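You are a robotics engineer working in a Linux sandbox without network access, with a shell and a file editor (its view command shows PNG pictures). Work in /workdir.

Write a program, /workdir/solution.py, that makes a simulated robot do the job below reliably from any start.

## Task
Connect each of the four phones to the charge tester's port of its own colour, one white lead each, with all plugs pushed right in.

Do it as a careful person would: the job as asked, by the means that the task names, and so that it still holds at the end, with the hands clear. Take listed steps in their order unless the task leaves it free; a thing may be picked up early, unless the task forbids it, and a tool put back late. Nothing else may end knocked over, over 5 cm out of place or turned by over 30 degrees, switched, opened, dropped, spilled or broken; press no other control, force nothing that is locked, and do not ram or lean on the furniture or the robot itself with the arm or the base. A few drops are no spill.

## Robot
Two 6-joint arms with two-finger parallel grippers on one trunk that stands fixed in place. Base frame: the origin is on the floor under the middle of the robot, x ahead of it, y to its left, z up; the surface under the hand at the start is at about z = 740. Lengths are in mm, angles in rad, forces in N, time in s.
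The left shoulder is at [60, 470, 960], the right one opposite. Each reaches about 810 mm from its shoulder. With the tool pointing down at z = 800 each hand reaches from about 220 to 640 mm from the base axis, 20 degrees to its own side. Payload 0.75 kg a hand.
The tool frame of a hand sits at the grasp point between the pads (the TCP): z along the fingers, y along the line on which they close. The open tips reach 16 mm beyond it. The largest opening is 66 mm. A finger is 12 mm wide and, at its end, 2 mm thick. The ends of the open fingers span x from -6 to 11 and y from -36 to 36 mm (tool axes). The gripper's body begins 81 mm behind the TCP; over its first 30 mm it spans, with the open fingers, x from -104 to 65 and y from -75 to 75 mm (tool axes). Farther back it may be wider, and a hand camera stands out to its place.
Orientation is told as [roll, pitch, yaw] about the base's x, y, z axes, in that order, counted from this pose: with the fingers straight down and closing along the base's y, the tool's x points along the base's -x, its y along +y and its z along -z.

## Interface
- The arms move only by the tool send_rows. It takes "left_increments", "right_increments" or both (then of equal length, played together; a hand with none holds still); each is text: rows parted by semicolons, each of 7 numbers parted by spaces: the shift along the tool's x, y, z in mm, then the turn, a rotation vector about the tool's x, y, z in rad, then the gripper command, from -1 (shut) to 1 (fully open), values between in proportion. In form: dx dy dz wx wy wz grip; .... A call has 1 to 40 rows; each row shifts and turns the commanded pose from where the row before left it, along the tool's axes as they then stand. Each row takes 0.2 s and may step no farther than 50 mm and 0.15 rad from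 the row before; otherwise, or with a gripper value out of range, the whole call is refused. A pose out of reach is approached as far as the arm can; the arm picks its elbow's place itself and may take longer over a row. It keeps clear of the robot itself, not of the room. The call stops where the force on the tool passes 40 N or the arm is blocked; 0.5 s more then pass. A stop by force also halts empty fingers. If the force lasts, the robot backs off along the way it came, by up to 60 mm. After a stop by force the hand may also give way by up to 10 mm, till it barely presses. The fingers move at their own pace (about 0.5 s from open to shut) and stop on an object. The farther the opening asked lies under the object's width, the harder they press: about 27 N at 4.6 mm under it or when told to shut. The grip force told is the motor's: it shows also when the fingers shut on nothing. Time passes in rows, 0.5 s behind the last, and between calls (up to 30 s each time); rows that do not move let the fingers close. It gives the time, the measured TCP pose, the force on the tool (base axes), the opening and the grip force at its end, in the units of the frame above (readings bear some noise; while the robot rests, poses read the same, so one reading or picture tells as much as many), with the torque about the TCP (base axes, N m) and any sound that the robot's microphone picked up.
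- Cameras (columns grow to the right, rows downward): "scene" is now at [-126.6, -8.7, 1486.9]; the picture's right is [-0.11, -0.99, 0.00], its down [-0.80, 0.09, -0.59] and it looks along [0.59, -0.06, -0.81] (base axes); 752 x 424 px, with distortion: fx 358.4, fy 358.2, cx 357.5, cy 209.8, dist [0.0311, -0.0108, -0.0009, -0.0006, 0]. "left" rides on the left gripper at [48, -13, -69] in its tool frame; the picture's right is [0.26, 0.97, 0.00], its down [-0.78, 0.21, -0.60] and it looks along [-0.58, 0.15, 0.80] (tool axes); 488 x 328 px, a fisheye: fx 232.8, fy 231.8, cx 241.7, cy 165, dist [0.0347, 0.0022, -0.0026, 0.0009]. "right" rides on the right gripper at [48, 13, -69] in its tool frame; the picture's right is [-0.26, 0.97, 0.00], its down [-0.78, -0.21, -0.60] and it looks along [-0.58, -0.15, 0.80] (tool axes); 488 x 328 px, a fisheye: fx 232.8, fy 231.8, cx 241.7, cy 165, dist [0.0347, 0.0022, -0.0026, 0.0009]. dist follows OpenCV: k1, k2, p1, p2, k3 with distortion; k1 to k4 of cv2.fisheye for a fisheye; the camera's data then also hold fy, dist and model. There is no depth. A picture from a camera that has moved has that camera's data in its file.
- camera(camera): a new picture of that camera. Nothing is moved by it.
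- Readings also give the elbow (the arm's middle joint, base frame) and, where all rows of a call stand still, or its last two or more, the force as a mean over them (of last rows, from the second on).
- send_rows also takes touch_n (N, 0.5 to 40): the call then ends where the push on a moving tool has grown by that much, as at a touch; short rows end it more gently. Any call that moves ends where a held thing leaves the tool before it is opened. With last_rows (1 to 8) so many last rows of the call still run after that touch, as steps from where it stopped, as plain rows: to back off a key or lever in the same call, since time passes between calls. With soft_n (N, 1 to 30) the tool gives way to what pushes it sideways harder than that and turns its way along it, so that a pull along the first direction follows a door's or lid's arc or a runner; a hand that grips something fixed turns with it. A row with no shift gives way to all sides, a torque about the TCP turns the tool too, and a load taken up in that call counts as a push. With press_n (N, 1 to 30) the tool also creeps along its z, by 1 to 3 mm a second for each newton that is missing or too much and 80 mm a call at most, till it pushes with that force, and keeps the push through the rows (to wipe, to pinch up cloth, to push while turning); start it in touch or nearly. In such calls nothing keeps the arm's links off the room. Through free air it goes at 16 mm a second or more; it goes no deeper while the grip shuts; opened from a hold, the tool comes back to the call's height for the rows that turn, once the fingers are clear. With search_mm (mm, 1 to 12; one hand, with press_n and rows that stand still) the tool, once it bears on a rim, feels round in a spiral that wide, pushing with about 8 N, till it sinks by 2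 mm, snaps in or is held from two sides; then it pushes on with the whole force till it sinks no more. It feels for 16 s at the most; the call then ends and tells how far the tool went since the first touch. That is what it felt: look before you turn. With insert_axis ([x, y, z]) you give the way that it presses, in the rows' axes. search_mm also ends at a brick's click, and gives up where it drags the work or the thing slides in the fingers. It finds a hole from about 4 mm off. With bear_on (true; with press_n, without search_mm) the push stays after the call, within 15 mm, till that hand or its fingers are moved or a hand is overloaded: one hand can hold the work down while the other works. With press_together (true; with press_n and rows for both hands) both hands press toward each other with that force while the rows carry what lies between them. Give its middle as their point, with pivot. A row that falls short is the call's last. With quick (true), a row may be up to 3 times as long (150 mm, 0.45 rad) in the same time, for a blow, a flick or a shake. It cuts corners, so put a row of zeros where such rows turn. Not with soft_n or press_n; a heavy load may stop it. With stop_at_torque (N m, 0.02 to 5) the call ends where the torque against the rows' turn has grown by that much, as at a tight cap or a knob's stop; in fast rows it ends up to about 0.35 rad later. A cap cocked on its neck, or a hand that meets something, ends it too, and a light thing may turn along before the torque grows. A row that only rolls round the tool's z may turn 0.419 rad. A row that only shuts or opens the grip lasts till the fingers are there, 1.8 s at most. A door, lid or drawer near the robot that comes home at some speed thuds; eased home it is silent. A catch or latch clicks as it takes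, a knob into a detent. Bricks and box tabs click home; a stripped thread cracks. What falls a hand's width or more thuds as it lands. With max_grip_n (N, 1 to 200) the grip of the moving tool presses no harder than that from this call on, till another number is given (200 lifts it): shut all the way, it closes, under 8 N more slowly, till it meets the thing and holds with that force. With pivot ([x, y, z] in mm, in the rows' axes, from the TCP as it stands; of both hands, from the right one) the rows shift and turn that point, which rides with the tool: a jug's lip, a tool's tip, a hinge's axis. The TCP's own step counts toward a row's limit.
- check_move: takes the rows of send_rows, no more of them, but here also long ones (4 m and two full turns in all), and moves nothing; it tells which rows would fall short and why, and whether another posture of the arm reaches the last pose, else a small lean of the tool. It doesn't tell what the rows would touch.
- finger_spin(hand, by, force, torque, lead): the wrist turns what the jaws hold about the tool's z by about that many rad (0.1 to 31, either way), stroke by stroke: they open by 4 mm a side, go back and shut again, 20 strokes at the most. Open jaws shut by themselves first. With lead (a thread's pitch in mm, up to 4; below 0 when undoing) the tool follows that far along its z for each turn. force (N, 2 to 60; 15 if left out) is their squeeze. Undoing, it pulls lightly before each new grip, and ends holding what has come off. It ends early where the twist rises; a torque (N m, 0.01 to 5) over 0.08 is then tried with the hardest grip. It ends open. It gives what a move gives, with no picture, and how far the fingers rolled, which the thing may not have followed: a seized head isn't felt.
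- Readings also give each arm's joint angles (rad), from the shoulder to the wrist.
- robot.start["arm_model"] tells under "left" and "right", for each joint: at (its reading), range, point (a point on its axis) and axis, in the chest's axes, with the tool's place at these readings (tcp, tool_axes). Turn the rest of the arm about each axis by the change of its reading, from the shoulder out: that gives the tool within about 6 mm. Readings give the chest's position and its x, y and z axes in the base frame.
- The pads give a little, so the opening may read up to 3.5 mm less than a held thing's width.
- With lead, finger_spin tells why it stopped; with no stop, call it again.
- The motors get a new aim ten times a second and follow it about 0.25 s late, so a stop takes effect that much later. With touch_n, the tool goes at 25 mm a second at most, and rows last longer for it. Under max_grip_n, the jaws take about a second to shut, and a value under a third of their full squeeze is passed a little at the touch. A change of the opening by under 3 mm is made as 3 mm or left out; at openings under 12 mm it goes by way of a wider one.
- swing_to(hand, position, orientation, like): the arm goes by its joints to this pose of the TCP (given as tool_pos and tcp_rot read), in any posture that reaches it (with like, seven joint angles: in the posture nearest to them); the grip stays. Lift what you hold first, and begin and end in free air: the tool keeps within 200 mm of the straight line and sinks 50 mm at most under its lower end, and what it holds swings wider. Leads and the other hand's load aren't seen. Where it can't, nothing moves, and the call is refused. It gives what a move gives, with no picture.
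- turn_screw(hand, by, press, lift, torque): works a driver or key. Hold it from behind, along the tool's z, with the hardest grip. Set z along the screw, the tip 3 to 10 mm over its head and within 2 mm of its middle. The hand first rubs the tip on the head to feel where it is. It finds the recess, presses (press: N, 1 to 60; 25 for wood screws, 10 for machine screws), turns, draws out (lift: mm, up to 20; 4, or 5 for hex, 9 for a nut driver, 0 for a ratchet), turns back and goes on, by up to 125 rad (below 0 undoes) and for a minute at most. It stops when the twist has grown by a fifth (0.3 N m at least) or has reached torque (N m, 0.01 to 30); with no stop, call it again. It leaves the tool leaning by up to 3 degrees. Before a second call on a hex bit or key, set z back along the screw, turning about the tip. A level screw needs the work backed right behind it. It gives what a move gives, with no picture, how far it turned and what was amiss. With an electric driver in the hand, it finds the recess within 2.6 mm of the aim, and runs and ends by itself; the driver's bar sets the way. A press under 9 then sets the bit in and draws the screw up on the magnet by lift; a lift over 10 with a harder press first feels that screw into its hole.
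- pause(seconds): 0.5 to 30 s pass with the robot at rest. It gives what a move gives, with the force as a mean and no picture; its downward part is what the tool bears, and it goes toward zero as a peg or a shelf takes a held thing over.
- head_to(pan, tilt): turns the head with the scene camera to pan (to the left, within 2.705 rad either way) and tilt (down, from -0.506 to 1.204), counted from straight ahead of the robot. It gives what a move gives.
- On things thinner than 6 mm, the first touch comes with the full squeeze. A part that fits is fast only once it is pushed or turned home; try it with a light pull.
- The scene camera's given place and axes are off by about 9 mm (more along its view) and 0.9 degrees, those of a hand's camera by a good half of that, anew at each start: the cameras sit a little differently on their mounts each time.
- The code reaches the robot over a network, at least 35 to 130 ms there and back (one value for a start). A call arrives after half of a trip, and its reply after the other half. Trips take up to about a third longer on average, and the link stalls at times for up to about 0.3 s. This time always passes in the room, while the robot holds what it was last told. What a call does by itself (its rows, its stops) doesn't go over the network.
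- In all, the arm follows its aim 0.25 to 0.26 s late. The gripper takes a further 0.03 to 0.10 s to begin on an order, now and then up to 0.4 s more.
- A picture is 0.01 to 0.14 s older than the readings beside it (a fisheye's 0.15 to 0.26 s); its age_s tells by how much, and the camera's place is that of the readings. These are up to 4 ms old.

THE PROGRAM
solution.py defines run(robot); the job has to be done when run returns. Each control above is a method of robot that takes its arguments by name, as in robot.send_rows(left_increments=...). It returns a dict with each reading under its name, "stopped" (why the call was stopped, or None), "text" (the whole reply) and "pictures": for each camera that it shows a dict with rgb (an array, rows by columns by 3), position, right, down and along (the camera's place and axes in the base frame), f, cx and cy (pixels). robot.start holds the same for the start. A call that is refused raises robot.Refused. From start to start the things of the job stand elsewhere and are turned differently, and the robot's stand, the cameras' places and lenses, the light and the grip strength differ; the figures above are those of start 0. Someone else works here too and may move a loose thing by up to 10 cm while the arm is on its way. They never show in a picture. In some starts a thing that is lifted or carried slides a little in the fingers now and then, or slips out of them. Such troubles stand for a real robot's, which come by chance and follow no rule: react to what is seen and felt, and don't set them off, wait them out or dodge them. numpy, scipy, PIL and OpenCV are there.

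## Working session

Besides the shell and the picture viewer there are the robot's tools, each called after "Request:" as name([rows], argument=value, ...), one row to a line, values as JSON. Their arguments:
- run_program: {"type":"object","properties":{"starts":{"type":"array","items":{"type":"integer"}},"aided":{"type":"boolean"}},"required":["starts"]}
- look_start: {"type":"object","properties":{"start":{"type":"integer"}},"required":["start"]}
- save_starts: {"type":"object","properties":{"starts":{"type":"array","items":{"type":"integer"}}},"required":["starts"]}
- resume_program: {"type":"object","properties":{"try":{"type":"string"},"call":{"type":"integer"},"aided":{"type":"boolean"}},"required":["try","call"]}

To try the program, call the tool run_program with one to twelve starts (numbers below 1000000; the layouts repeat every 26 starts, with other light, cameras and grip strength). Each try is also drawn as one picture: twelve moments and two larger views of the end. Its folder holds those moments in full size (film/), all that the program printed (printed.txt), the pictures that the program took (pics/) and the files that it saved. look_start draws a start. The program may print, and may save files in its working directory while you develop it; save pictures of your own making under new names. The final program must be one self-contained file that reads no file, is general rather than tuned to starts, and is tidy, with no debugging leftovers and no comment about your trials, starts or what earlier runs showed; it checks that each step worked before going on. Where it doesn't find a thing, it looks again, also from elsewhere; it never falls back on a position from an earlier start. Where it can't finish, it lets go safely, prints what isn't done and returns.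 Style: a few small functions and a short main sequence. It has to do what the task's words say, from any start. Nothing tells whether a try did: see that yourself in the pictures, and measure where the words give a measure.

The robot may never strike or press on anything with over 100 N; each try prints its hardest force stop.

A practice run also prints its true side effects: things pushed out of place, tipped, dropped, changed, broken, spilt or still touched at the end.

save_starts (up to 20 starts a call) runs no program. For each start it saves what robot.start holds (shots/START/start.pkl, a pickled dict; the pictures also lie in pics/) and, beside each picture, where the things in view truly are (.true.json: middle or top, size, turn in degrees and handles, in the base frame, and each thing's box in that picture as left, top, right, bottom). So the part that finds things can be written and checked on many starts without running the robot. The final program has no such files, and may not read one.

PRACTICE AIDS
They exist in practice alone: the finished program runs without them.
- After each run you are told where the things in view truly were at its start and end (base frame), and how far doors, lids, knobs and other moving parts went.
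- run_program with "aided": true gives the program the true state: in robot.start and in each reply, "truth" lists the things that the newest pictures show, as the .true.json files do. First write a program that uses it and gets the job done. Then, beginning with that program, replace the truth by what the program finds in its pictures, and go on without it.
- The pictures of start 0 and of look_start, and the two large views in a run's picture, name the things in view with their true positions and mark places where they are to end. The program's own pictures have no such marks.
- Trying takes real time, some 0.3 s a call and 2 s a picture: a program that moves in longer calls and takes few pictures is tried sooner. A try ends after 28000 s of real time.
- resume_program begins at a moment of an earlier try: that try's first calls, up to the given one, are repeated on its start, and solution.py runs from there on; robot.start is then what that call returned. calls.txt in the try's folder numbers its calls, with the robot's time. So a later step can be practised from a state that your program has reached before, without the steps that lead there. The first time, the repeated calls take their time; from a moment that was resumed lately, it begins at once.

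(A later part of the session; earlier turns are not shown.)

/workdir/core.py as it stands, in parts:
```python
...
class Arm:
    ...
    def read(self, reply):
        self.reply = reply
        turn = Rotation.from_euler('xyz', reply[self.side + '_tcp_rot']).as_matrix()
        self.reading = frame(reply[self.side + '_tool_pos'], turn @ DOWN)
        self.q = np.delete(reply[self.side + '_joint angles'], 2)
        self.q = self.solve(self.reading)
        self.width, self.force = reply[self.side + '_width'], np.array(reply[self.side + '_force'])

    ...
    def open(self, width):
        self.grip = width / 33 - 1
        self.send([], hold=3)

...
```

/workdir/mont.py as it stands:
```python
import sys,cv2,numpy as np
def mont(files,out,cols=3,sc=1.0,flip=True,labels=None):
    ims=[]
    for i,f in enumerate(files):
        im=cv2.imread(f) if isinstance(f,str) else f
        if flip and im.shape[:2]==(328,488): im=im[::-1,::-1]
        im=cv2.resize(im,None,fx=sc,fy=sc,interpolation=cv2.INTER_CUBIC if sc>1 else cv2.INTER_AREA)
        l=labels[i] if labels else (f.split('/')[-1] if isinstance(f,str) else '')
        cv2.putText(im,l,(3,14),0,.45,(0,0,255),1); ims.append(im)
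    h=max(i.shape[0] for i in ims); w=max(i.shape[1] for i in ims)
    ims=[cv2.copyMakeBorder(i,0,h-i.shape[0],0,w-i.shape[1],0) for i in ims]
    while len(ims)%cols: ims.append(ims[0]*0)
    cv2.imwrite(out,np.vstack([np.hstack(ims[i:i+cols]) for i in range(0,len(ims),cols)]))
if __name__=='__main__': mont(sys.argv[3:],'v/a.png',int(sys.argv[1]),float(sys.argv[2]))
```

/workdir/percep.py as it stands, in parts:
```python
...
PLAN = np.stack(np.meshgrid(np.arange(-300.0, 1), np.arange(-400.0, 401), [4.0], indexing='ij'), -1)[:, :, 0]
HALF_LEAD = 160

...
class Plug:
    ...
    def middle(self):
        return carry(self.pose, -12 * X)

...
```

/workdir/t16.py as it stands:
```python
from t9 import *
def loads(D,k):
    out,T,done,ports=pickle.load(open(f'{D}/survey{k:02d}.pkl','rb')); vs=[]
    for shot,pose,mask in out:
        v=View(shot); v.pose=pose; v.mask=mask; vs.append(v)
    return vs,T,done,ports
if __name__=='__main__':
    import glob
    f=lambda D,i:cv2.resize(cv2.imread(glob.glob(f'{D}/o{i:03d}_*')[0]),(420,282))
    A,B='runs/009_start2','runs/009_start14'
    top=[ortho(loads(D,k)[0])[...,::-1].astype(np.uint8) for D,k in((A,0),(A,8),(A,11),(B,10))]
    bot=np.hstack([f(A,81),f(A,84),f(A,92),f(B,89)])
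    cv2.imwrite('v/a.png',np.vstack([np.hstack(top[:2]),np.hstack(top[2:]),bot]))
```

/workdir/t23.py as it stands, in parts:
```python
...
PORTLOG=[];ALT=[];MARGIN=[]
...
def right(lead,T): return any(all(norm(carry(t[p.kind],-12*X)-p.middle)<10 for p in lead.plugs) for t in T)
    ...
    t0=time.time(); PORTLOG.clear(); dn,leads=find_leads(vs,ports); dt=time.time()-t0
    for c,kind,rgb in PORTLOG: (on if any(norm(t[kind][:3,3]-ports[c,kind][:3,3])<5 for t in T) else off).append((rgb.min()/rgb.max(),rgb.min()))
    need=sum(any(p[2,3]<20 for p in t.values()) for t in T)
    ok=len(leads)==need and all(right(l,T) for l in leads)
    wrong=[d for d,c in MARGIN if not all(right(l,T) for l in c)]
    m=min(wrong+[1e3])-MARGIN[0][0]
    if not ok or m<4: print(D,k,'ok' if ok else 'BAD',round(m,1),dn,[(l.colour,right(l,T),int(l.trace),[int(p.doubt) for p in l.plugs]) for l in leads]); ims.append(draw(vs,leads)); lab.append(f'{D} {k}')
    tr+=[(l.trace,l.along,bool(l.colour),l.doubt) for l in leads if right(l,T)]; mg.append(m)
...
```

```bash
cd /workdir && sed -i 's/^HALF_LEAD = 160/HALF_LEAD = 162/' percep.py && python - <<'E'
t=open('t23.py').read()
t=t.replace("    wrong=[d","    for c,kind,rgb in PORTLOG:\n        if rgb.min()>60 and rgb.min()>.6*rgb.max() and not any(norm(t[kind][:3,3]-ports[c,kind][:3,3])<5 for t in T): print('  port',D,k,c,kind,rgb)\n    wrong=[d")
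t=t.replace("    if not ok or m<4: print","    alt=[c for d,c in MARGIN if not all(right(l,T) for l in c)][:1]\n    if alt and m<4.5: print('   alt',[(l.colour,int(l.trace),[(int(p.doubt),*p.middle[:2].astype(int).tolist()) for p in l.plugs]) for l in alt[0] if not right(l,T)])\n    if not ok or m<4.5: print")
open('t23.py','w').write(t)
E
python t23.py | grep -v BAD | cut -c1-170| tail -42
```

```text
  port 014_start6 1 green small [65.6 69.3 64.3]
  port 014_start6 2 yellow small [85.  78.2 67.3]
  port 014_start6 2 green small [72.6 73.3 69.7]
  port 014_start6 3 yellow small [78.7 72.6 63.4]
  port 014_start6 3 green small [64.6 68.2 61.8]
  port 014_start6 4 yellow small [75.8 71.7 61.7]
  port 014_start9 0 red small [77.8 76.2 77.5]
  port 014_start9 0 yellow small [75.1 71.1 65.9]
  port 014_start9 0 blue small [63.9 63.6 68.5]
   alt [(None, 2, [(3, -133, -164), (3, -100, -67)])]
014_start9 0 ok 4.3 [] [(None, True, 2, [0, 0]), (None, True, 2, [0, -1]), (None, True, 2, [0, 1]), (None, True, 2, [0, 2])]
  port 014_start9 1 red small [68.2 66.9 69.9]
  port 014_start9 1 yellow small [71.9 66.6 62.7]
  port 014_start9 1 blue small [67.2 66.9 73.1]
   alt [(None, 3, [(2, -95, 285), (2, -119, 188)])]
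014_start9 1 ok 4.0 [] [('green', True, 2, [0, 0]), (None, True, 2, [0, 0]), (None, True, 2, [0, 0]), (None, True, 2, [0, 2])]
  port 014_start9 2 red small [73.6 68.9 70.2]
  port 014_start9 2 yellow small [72.3 68.5 63.2]
  port 014_start9 2 blue small [66.6 66.3 70.7]
   alt [(None, 2, [(2, -132, -165), (3, -100, -67)])]
014_start9 2 ok 1.9 ['green'] [(None, True, 2, [0, -1]), (None, True, 2, [1, 3]), (None, True, 2, [2, 1])]
  port 014_start9 3 red small [73.9 67.6 70.6]
  port 014_start9 3 blue small [65.9 65.4 72.5]
   alt [(None, 3, [(5, -131, -160), (3, -100, -67)])]
014_start9 3 ok 3.2 ['green'] [(None, True, 2, [0, 0]), ('yellow', True, 1, [3, 0]), (None, True, 2, [0, 5])]
  port 014_start9 4 red small [74.5 70.6 72.5]
  port 014_start9 4 blue small [67.8 67.5 73.5]
   alt [(None, 2, [(4, -131, -160), (2, -100, -67)])]
014_start9 4 ok 2.0 ['green'] [(None, True, 2, [0, 0]), ('yellow', True, 2, [3, 0]), (None, True, 2, [0, 5])]
  port 014_start9 5 red small [73.  71.  73.7]
  port 014_start9 5 blue small [66.2 65.8 70.5]
   alt [(None, 2, [(3, -132, -165), (3, -100, -70)])]
014_start9 5 ok 3.4 ['yellow', 'green'] [(None, True, 2, [0, 0]), (None, True, 2, [1, 2])]
  port 014_start9 6 blue small [70.6 70.5 75.3]
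  port 014_start9 7 blue small [70.  70.2 75.7]
   alt [(None, 2, [(3, -133, -165), (3, -101, -67)])]
014_start9 7 ok 3.1 ['red', 'yellow', 'green'] [(None, True, 2, [1, 1])]
  port 014_start9 8 blue small [67.8 67.5 71.7]
time 0.7638347148895264
half 0 [[2.0, 2.2, 2.3, 2.5, 5.3], [-3.7, -0.8, 1.5, 3.0, 5.1], [-0.6, 1.4, 3.1, 6.7, 13.9]]
half 1 [[1.2, 1.5, 2.4, 3.3, 3.6], [-2.6, -0.9, 0.4, 2.1, 2.9], [0.0, 1.2, 3.0, 5.6, 6.1]]
margin [1.9 3.2 4.4 5.9] on [0.8500000238418579, 149.92999267578125] off [0.9100000262260437, 104.1500015258789] [0.9900000095367432, 104.1500015258789]
```

View /workdir/v/a.png

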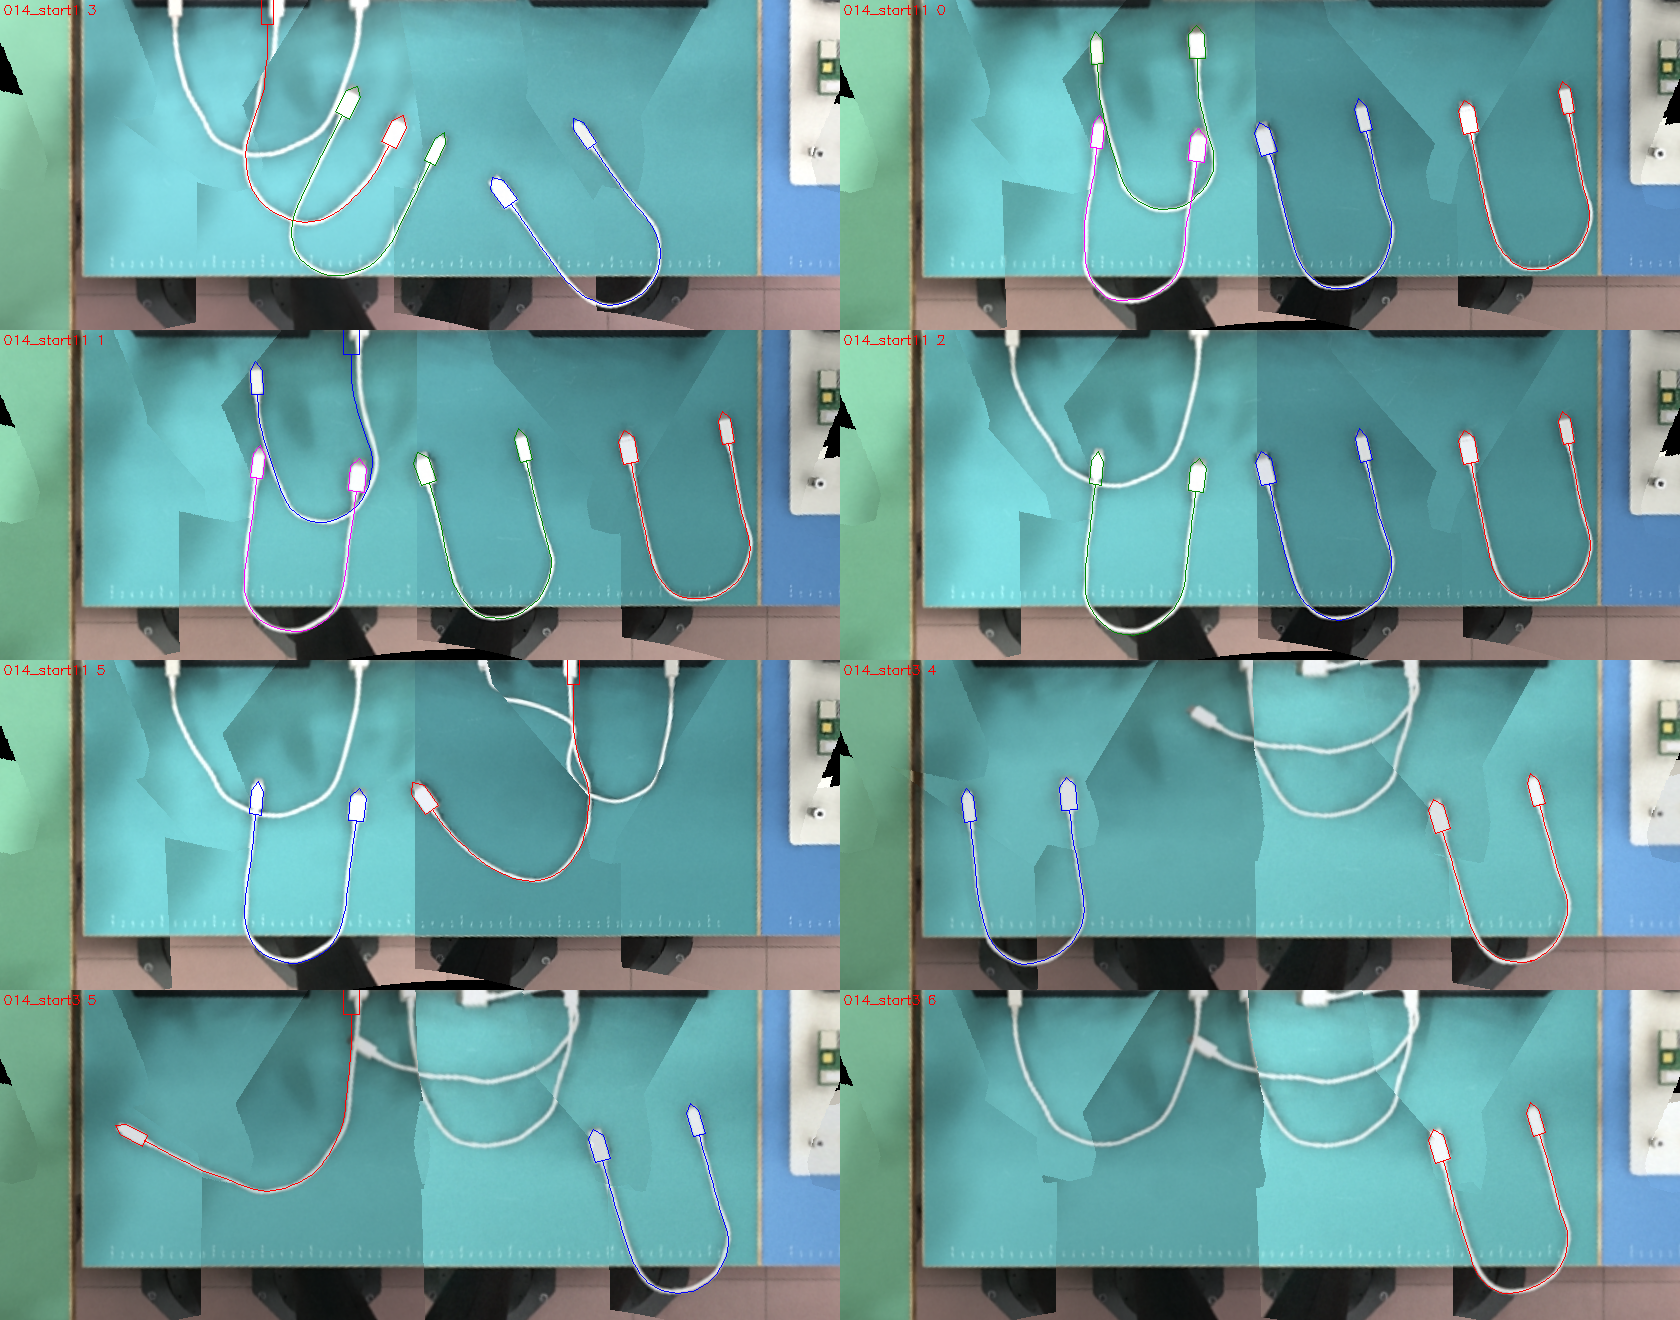

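```bash
cd /workdir && cat > st.py <<'E'
import sys,glob,re,numpy as np
np.set_printoptions(precision=2,suppress=True,linewidth=170)
num=lambda s:[float(x) for x in re.findall(r'-?\d+\.?\d*',s)]
T=[];S=[];E=[]
for f in sorted(glob.glob(f'runs/{sys.argv[1]}_*/dbg.txt')):
    for l in open(f):
        if l.startswith('TRUE'): T.append((num(l)+[0]*3)[:6]+['left' in l])
        if l.startswith('SEAT'): S.append(num(l)[:3])
        if l.startswith('ENTER'): E.append(num(l)[:13]+['large' in l,'True' in l])
T,S,E=map(np.array,(T,S,E))
if len(T): print('TRUE',T.mean(0),T.std(0),abs(T).max(0))
print('SEAT',S.mean(0),S.std(0),abs(S).max(0))
for k in(0,1):
    e=E[E[:,13]==k]; print('first',e[:,3:6].mean(0),e[:,3:6].std(0),abs(e[:,3:6]).max(0),'end',e[:,6:9].mean(0),'ff',np.percentile(e[:,9],[0,50,100]),'F',e[:,10:13].mean(0),abs(e[:,10:13]).max(0),'fails',int((e[:,14]==0).sum()),'of',len(e))
E
python st.py 014; grep -h -B10 "^ENTER.*False" runs/014*/dbg.txt | cut -c1-140; grep -h TRUE runs/014_start9/dbg.txt
```

```text
TRUE [ 0.48  0.22  0.03  0.06 -0.39 90.33  0.47] [0.58 0.36 0.5  0.53 0.35 1.46 0.5 ] [ 1.42  0.94  1.1   1.3   1.1  96.    1.  ]
SEAT [ 0.55  0.1  -0.08] [0.59 0.45 0.44] [1.84 0.94 1.07]
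first [ 0.24  0.02 -0.24] [0.36 0.55 0.48] [1.1  1.02 1.22] end [7.47 0.14 0.19] ff [19. 19. 31.] F [-20.52  -0.28   1.12] [34.3  4.5  3.4] fails 1 of 25
first [ 0.49 -0.1  -0.22] [0.45 0.74 0.34] [1.31 1.41 0.93] end [ 9.48  0.31 -0.21] ff [19. 21. 31.] F [-19.05  -0.69  -0.6 ] [31.1  9.4  3.5] fails 0 of 24
steer [0.39 1.07 0.7 ] [ 0.27  0.06 -0.08] [ -7.   4.   2.  -4. -10.  -0.] [ -6.   6. -12.   5.   2.  -7.] [-6.1 -4.3  0.8]
steer [ 0.96 -0.1   1.  ] [-0.12  0.11 -0.16] [-8.  6. -7. -3. -0.  0.] [ -4.   6. -15.   7.   6.  -7.] [-6.3 -3.5  2.5]
PUSH 5 [ 0.16  0.63 -1.35] [0.22 0.24 0.18] [-12.6  -5.9   1.8] False None
PUSH 10 [ 0.35  0.67 -1.37] [0.22 0.3  0.3 ] [-12.5  -2.6   1.8] False None
PUSH 15 [ 0.45  0.57 -1.47] [0.22 0.29 0.3 ] [-18.1  -0.7   3.8] False None
PUSH 19 [ 0.53  0.59 -1.61] [0.21 0.41 0.36] [-26.4  -3.6   2.9] False None
PUSH 23 [ 0.52  0.55 -1.62] [0.16 0.41 0.29] [-28.9  -2.    2.2] False None
PUSH 26 [ 0.63  0.59 -1.71] [0.21 0.41 0.36] [-29.2  -0.9   4.5] False None
PUSH 29 [ 1.03  0.54 -1.81] [0.27 0.41 0.2 ] [-29.4   0.1   4.3] False None
PUSH 31 [ 1.23  0.54 -1.91] [0.27 0.41 0.2 ] [-34.3  -1.8   2.7] False None
ENTER small [-1.89 -1.01 -0.76] [ 0.04 -0.2  -1.22] [ 1.23  0.54 -1.91] 31 [-34.3  -1.8   2.7] False
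TRUE left small [ 0.98 -0.27 -0.08] -0.3 pitch -1.1 91 [765.0, 773.0]
TRUE left large [ 0.83 -0.05 -0.4 ] 0.1 pitch -0.6 92 [768.0, 778.0]
TRUE right small [ 1.14 -0.02 -0.52] -0.0 pitch -0.8 90 [765.0, 773.0]
TRUE left large [ 0.26  0.09 -0.13] 0.4 pitch -0.2 92 [766.0, 777.0]
TRUE left small [ 0.21 -0.01 -0.58] 0.1 pitch -0.2 88 [766.0, 775.0]
TRUE left large [0.01 0.43 0.03] -0.0 pitch 0.3 90 [768.0, 777.0]
TRUE left large [ 0.31  0.31 -0.47] -0.3 pitch -0.4 89 [767.0, 777.0]
TRUE right small [0.36 0.87 0.26] -1.0 pitch -0.7 91 [763.0, 773.0]
```

```bash
cd /workdir && python - <<'E'
import glob,re,numpy as np
np.set_printoptions(precision=2,suppress=True,linewidth=170)
num=lambda s:[float(x) for x in re.findall(r'-?\d+\.?\d*',s)]
A=[];W=[]
for f in sorted(glob.glob('runs/014_*/dbg.txt')):
    n=-1
    for l in open(f):
        if l.startswith('closed'): n=0; W.append(num(l))
        elif l.startswith(('SEAT','FAILED')): n=-1
        elif l.startswith('refit') and n>=0:
            v=num(l); A.append([n]+v); n+=1
            if max(map(abs,v[1:4]))>1.6 or abs(v[5])>2.5 or v[0]<.45: print(f[5:17],n,l[:62])
A=np.array(A)
for n in range(4): a=A[A[:,0]==n]; print(n,np.percentile(a[:,1],[0,10,50]),a[:,2:8].mean(0),a[:,2:8].std(0))
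W=np.array(W); print([np.percentile(W[W[:,1]==w,0],[0,5,50,100]) for w in(12,16)])
E
grep -h -o "stopped[^,]*" runs/014*/calls.txt | sort | uniq -c | head
```

```text
014_start1/d 2 refit small 0.34 [ 0.22 -0.   -0.37  0.07 -0.74 -0.07] [-31.44
014_start1/d 3 refit small 0.38 [ 0.41  0.04 -0.28  0.07 -0.49 -0.06] [-14.63
014_start1/d 2 refit small 0.4 [ 0.34  0.07  0.04  0.16 -1.22  0.06] [-31.64 
014_start1/d 2 refit large 0.34 [-0.3   0.02  0.41 -0.18 -1.04  0.1 ] [-32.31
014_start1/d 3 refit large 0.36 [ 0.11 -0.01  0.16 -0.04 -0.37  0.03] [-15.85
014_start1/d 4 refit large 0.34 [ 0.36  0.02 -0.44 -0.05 -0.21  0.03] [ 0.11 
014_start1/d 2 refit small 0.34 [ 0.29 -0.05 -0.11 -0.06 -0.8  -0.03] [ -32.0
014_start1/d 3 refit small 0.38 [ 0.15 -0.05 -0.01 -0.03 -0.73  0.03] [ -14.3
014_start1/d 2 refit small 0.43 [-0.06  0.03  0.07 -0.06 -0.51  0.09] [ -32.7
014_start11/ 2 refit small 0.4 [ 0.39  0.02 -0.31  0.06 -0.75  0.  ] [-31.26 
014_start11/ 1 refit small 0.43 [ 0.29 -0.05 -0.13 -0.05 -0.19  0.12] [ -88.2
014_start11/ 2 refit small 0.26 [-0.08 -0.01 -0.17 -0.05  0.02 -0.03] [ -32.2
014_start11/ 3 refit small 0.32 [-0.02 -0.01  0.36 -0.14 -0.66 -0.02] [ -15.2
014_start11/ 4 refit small 0.43 [-0.   -0.01 -0.03  0.01 -0.18 -0.01] [   1.0
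014_start11/ 2 refit small 0.36 [ 0.34 -0.04 -0.01 -0.06 -0.43  0.07] [ -33.4
014_start11/ 3 refit small 0.36 [-0.13 -0.    0.14 -0.11 -1.28 -0.04] [ -15.7
014_start11/ 2 refit small 0.38 [-0.08 -0.02 -0.08  0.2  -1.1  -0.01] [-31.91
014_start14/ 1 refit large 0.43 [ 0.26 -0.02  0.64  0.31 -1.65 -0.17] [-40.38
014_start14/ 3 refit large 0.36 [ 0.04  0.01  0.06 -0.03 -0.13 -0.08] [-17.45
014_start14/ 2 refit small 0.38 [ 0.21 -0.02 -0.19  0.08 -0.42  0.06] [ -33.2
014_start14/ 3 refit small 0.4 [ 0.03 -0.03 -0.11 -0.05 -0.33 -0.01] [ -13.56
014_start14/ 2 refit small 0.32 [-0.09 -0.04 -0.07 -0.01 -0.61  0.09] [-32.12
014_start14/ 3 refit small 0.38 [ 0.39  0.05  0.1   0.04 -0.79 -0.02] [-14.72
014_start14/ 2 refit small 0.4 [-0.05 -0.03  0.07  0.01 -0.63  0.03] [ -34.53
014_start3/d 1 refit small 0.26 [ 0.11 -0.01  0.23 -0.09 -0.57  0.05] [-101.5
014_start3/d 2 refit small 0.13 [ 0.01 -0.05  0.11 -0.02  0.27  0.04] [ -32.6
014_start3/d 3 refit small 0.21 [ 0.76  0.06  0.13 -0.15  0.19 -0.08] [ -13.9
014_start3/d 4 refit small 0.23 [ 0.3   0.07  0.09 -0.13  0.58  0.11] [ -31.5
014_start3/d 5 refit small 0.26 [-0.03  0.05  0.02  0.1  -0.1   0.03] [ -12.8
014_start3/d 6 refit small 0.36 [-0.25  0.01 -0.19 -0.15  0.81 -0.06] [   0.3
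014_start3/d 2 refit small 0.32 [ 0.05 -0.09 -0.16  0.07 -0.44 -0.01] [-32.87
014_start3/d 3 refit small 0.3 [ 0.17 -0.02 -0.04 -0.03 -0.41 -0.08] [-13.46 
014_start3/d 1 refit small 0.4 [ 1.54  0.1  -0.1   0.07 -0.88  0.06] [-119.88
014_start3/d 2 refit small 0.32 [ 0.18 -0.   -0.28  0.1  -0.39  0.12] [ -32.2
014_start3/d 3 refit small 0.43 [ 0.22  0.04  0.39 -0.06 -0.76  0.08] [ -12.4
014_start3/d 2 refit large 0.43 [ 0.06  0.04 -0.01 -0.01 -0.06  0.09] [-32.33
014_start6/d 2 refit large 0.38 [ 0.04 -0.05  0.23  0.18 -0.71 -0.18] [-33.61
014_start6/d 3 refit large 0.36 [-0.08 -0.04  0.16  0.19 -0.18 -0.15] [-15.3 
014_start6/d 4 refit large 0.4 [ 0.07 -0.06 -0.05  0.07 -1.52 -0.1 ] [ -0.12 
014_start6/d 1 refit small 0.43 [ 0.25  0.06  0.16 -0.02 -1.25 -0.04] [ -74.8
014_start6/d 2 refit small 0.32 [ 0.06 -0.04  0.    0.04 -0.53 -0.05] [ -32.4
014_start6/d 3 refit small 0.34 [ 0.1   0.    0.06 -0.1  -0.14 -0.03] [ -14.3
014_start6/d 4 refit small 0.4 [-0.15  0.04  0.53 -0.2  -1.39  0.06] [   0.1 
014_start6/d 2 refit large 0.43 [ 0.1   0.02  0.12  0.12 -0.73  0.07] [-30.57
014_start6/d 3 refit large 0.34 [ 0.03 -0.02 -0.03  0.25 -0.11  0.1 ] [-16.53
014_start6/d 1 refit small 0.38 [ 0.74  0.08 -0.21  0.2  -1.09 -0.18] [ -87.5
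014_start6/d 2 refit small 0.36 [ 0.2  -0.04  0.24 -0.13 -0.87 -0.12] [ -32.4
014_start6/d 3 refit small 0.4 [ 0.01  0.    0.11 -0.05 -0.39 -0.02] [ -14.47
014_start6/d 2 refit large 0.38 [ 0.37 -0.04 -0.01 -0.06 -1.63 -0.07] [-33.01
014_start9/d 2 refit small 0.36 [-0.21 -0.03 -0.21 -0.04 -0.65 -0.05] [-32.39
014_start9/d 1 refit small 0.36 [ 0.61  0.05 -0.05 -0.01  0.07 -0.04] [ -60.1
014_start9/d 2 refit small 0.38 [ 0.57  0.01  0.21 -0.29 -0.99 -0.04] [ -30.2
014_start9/d 3 refit small 0.4 [-0.13 -0.04  0.12 -0.12 -0.91  0.08] [ -13.86
014_start9/d 2 refit large 0.19 [-0.04 -0.01  0.21 -0.01  0.01 -0.03] [-34.8 
014_start9/d 3 refit large 0.26 [-0.24 -0.01  0.18 -0.1   0.12  0.02] [-16.74
014_start9/d 4 refit large 0.38 [ 0.04  0.02 -0.04 -0.12 -0.73  0.07] [-0.5  
014_start9/d 2 refit small 0.36 [-0.32 -0.12 -0.27 -0.11 -0.66 -0.1 ] [-33.69
014_start9/d 3 refit small 0.34 [-0.05 -0.   -0.06 -0.06 -0.3   0.  ] [-13.79
014_start9/d 1 refit small 0.43 [ 1.15  0.08  0.27 -0.38  0.38 -0.06] [-119.1
014_start9/d 2 refit small 0.43 [ 0.43 -0.01  0.13  0.13 -1.41 -0.11] [ -32.2
014_start9/d 4 refit small 0.43 [ 0.1  -0.02  0.06  0.15 -1.17 -0.02] [   0.9
0 [0.26 0.43 0.55] [ 0.29  0.    0.1   0.01 -0.12  0.  ] [0.45 0.06 0.29 0.21 0.75 0.13]
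1 [0.13 0.32 0.43] [ 0.14 -0.    0.04  0.01 -0.76  0.01] [0.24 0.05 0.2  0.13 0.59 0.07]
2 [0.21 0.34 0.52] [ 0.08  0.    0.04  0.   -0.42 -0.01] [0.19 0.04 0.14 0.11 0.37 0.07]
3 [0.23 0.42 0.52] [ 0.03  0.01  0.03  0.01 -0.46  0.  ] [0.28 0.05 0.23 0.12 0.69 0.07]
[array([10.8, 10.8, 10.8, 10.9]), array([ 1.4, 14.8, 14.9, 15. ])]
```

```bash
cd /workdir && cat > t24.py <<'E'
import glob,cv2,sys
from mont import mont
ims=[];lab=[]
for S in(1,3,11,14):
    for i in (4,5,10,11,17):
        f=glob.glob(f'runs/014_start{S}/o{i:03d}_*')[0]; im=cv2.imread(f); h,w=im.shape[:2]
        ims.append(im[300:520,380:600]); lab.append(f'{S} {i}')
mont(ims,'v/a.png',5,1.5,labels=lab)
E
python t24.py
```

```text
(no output)
```

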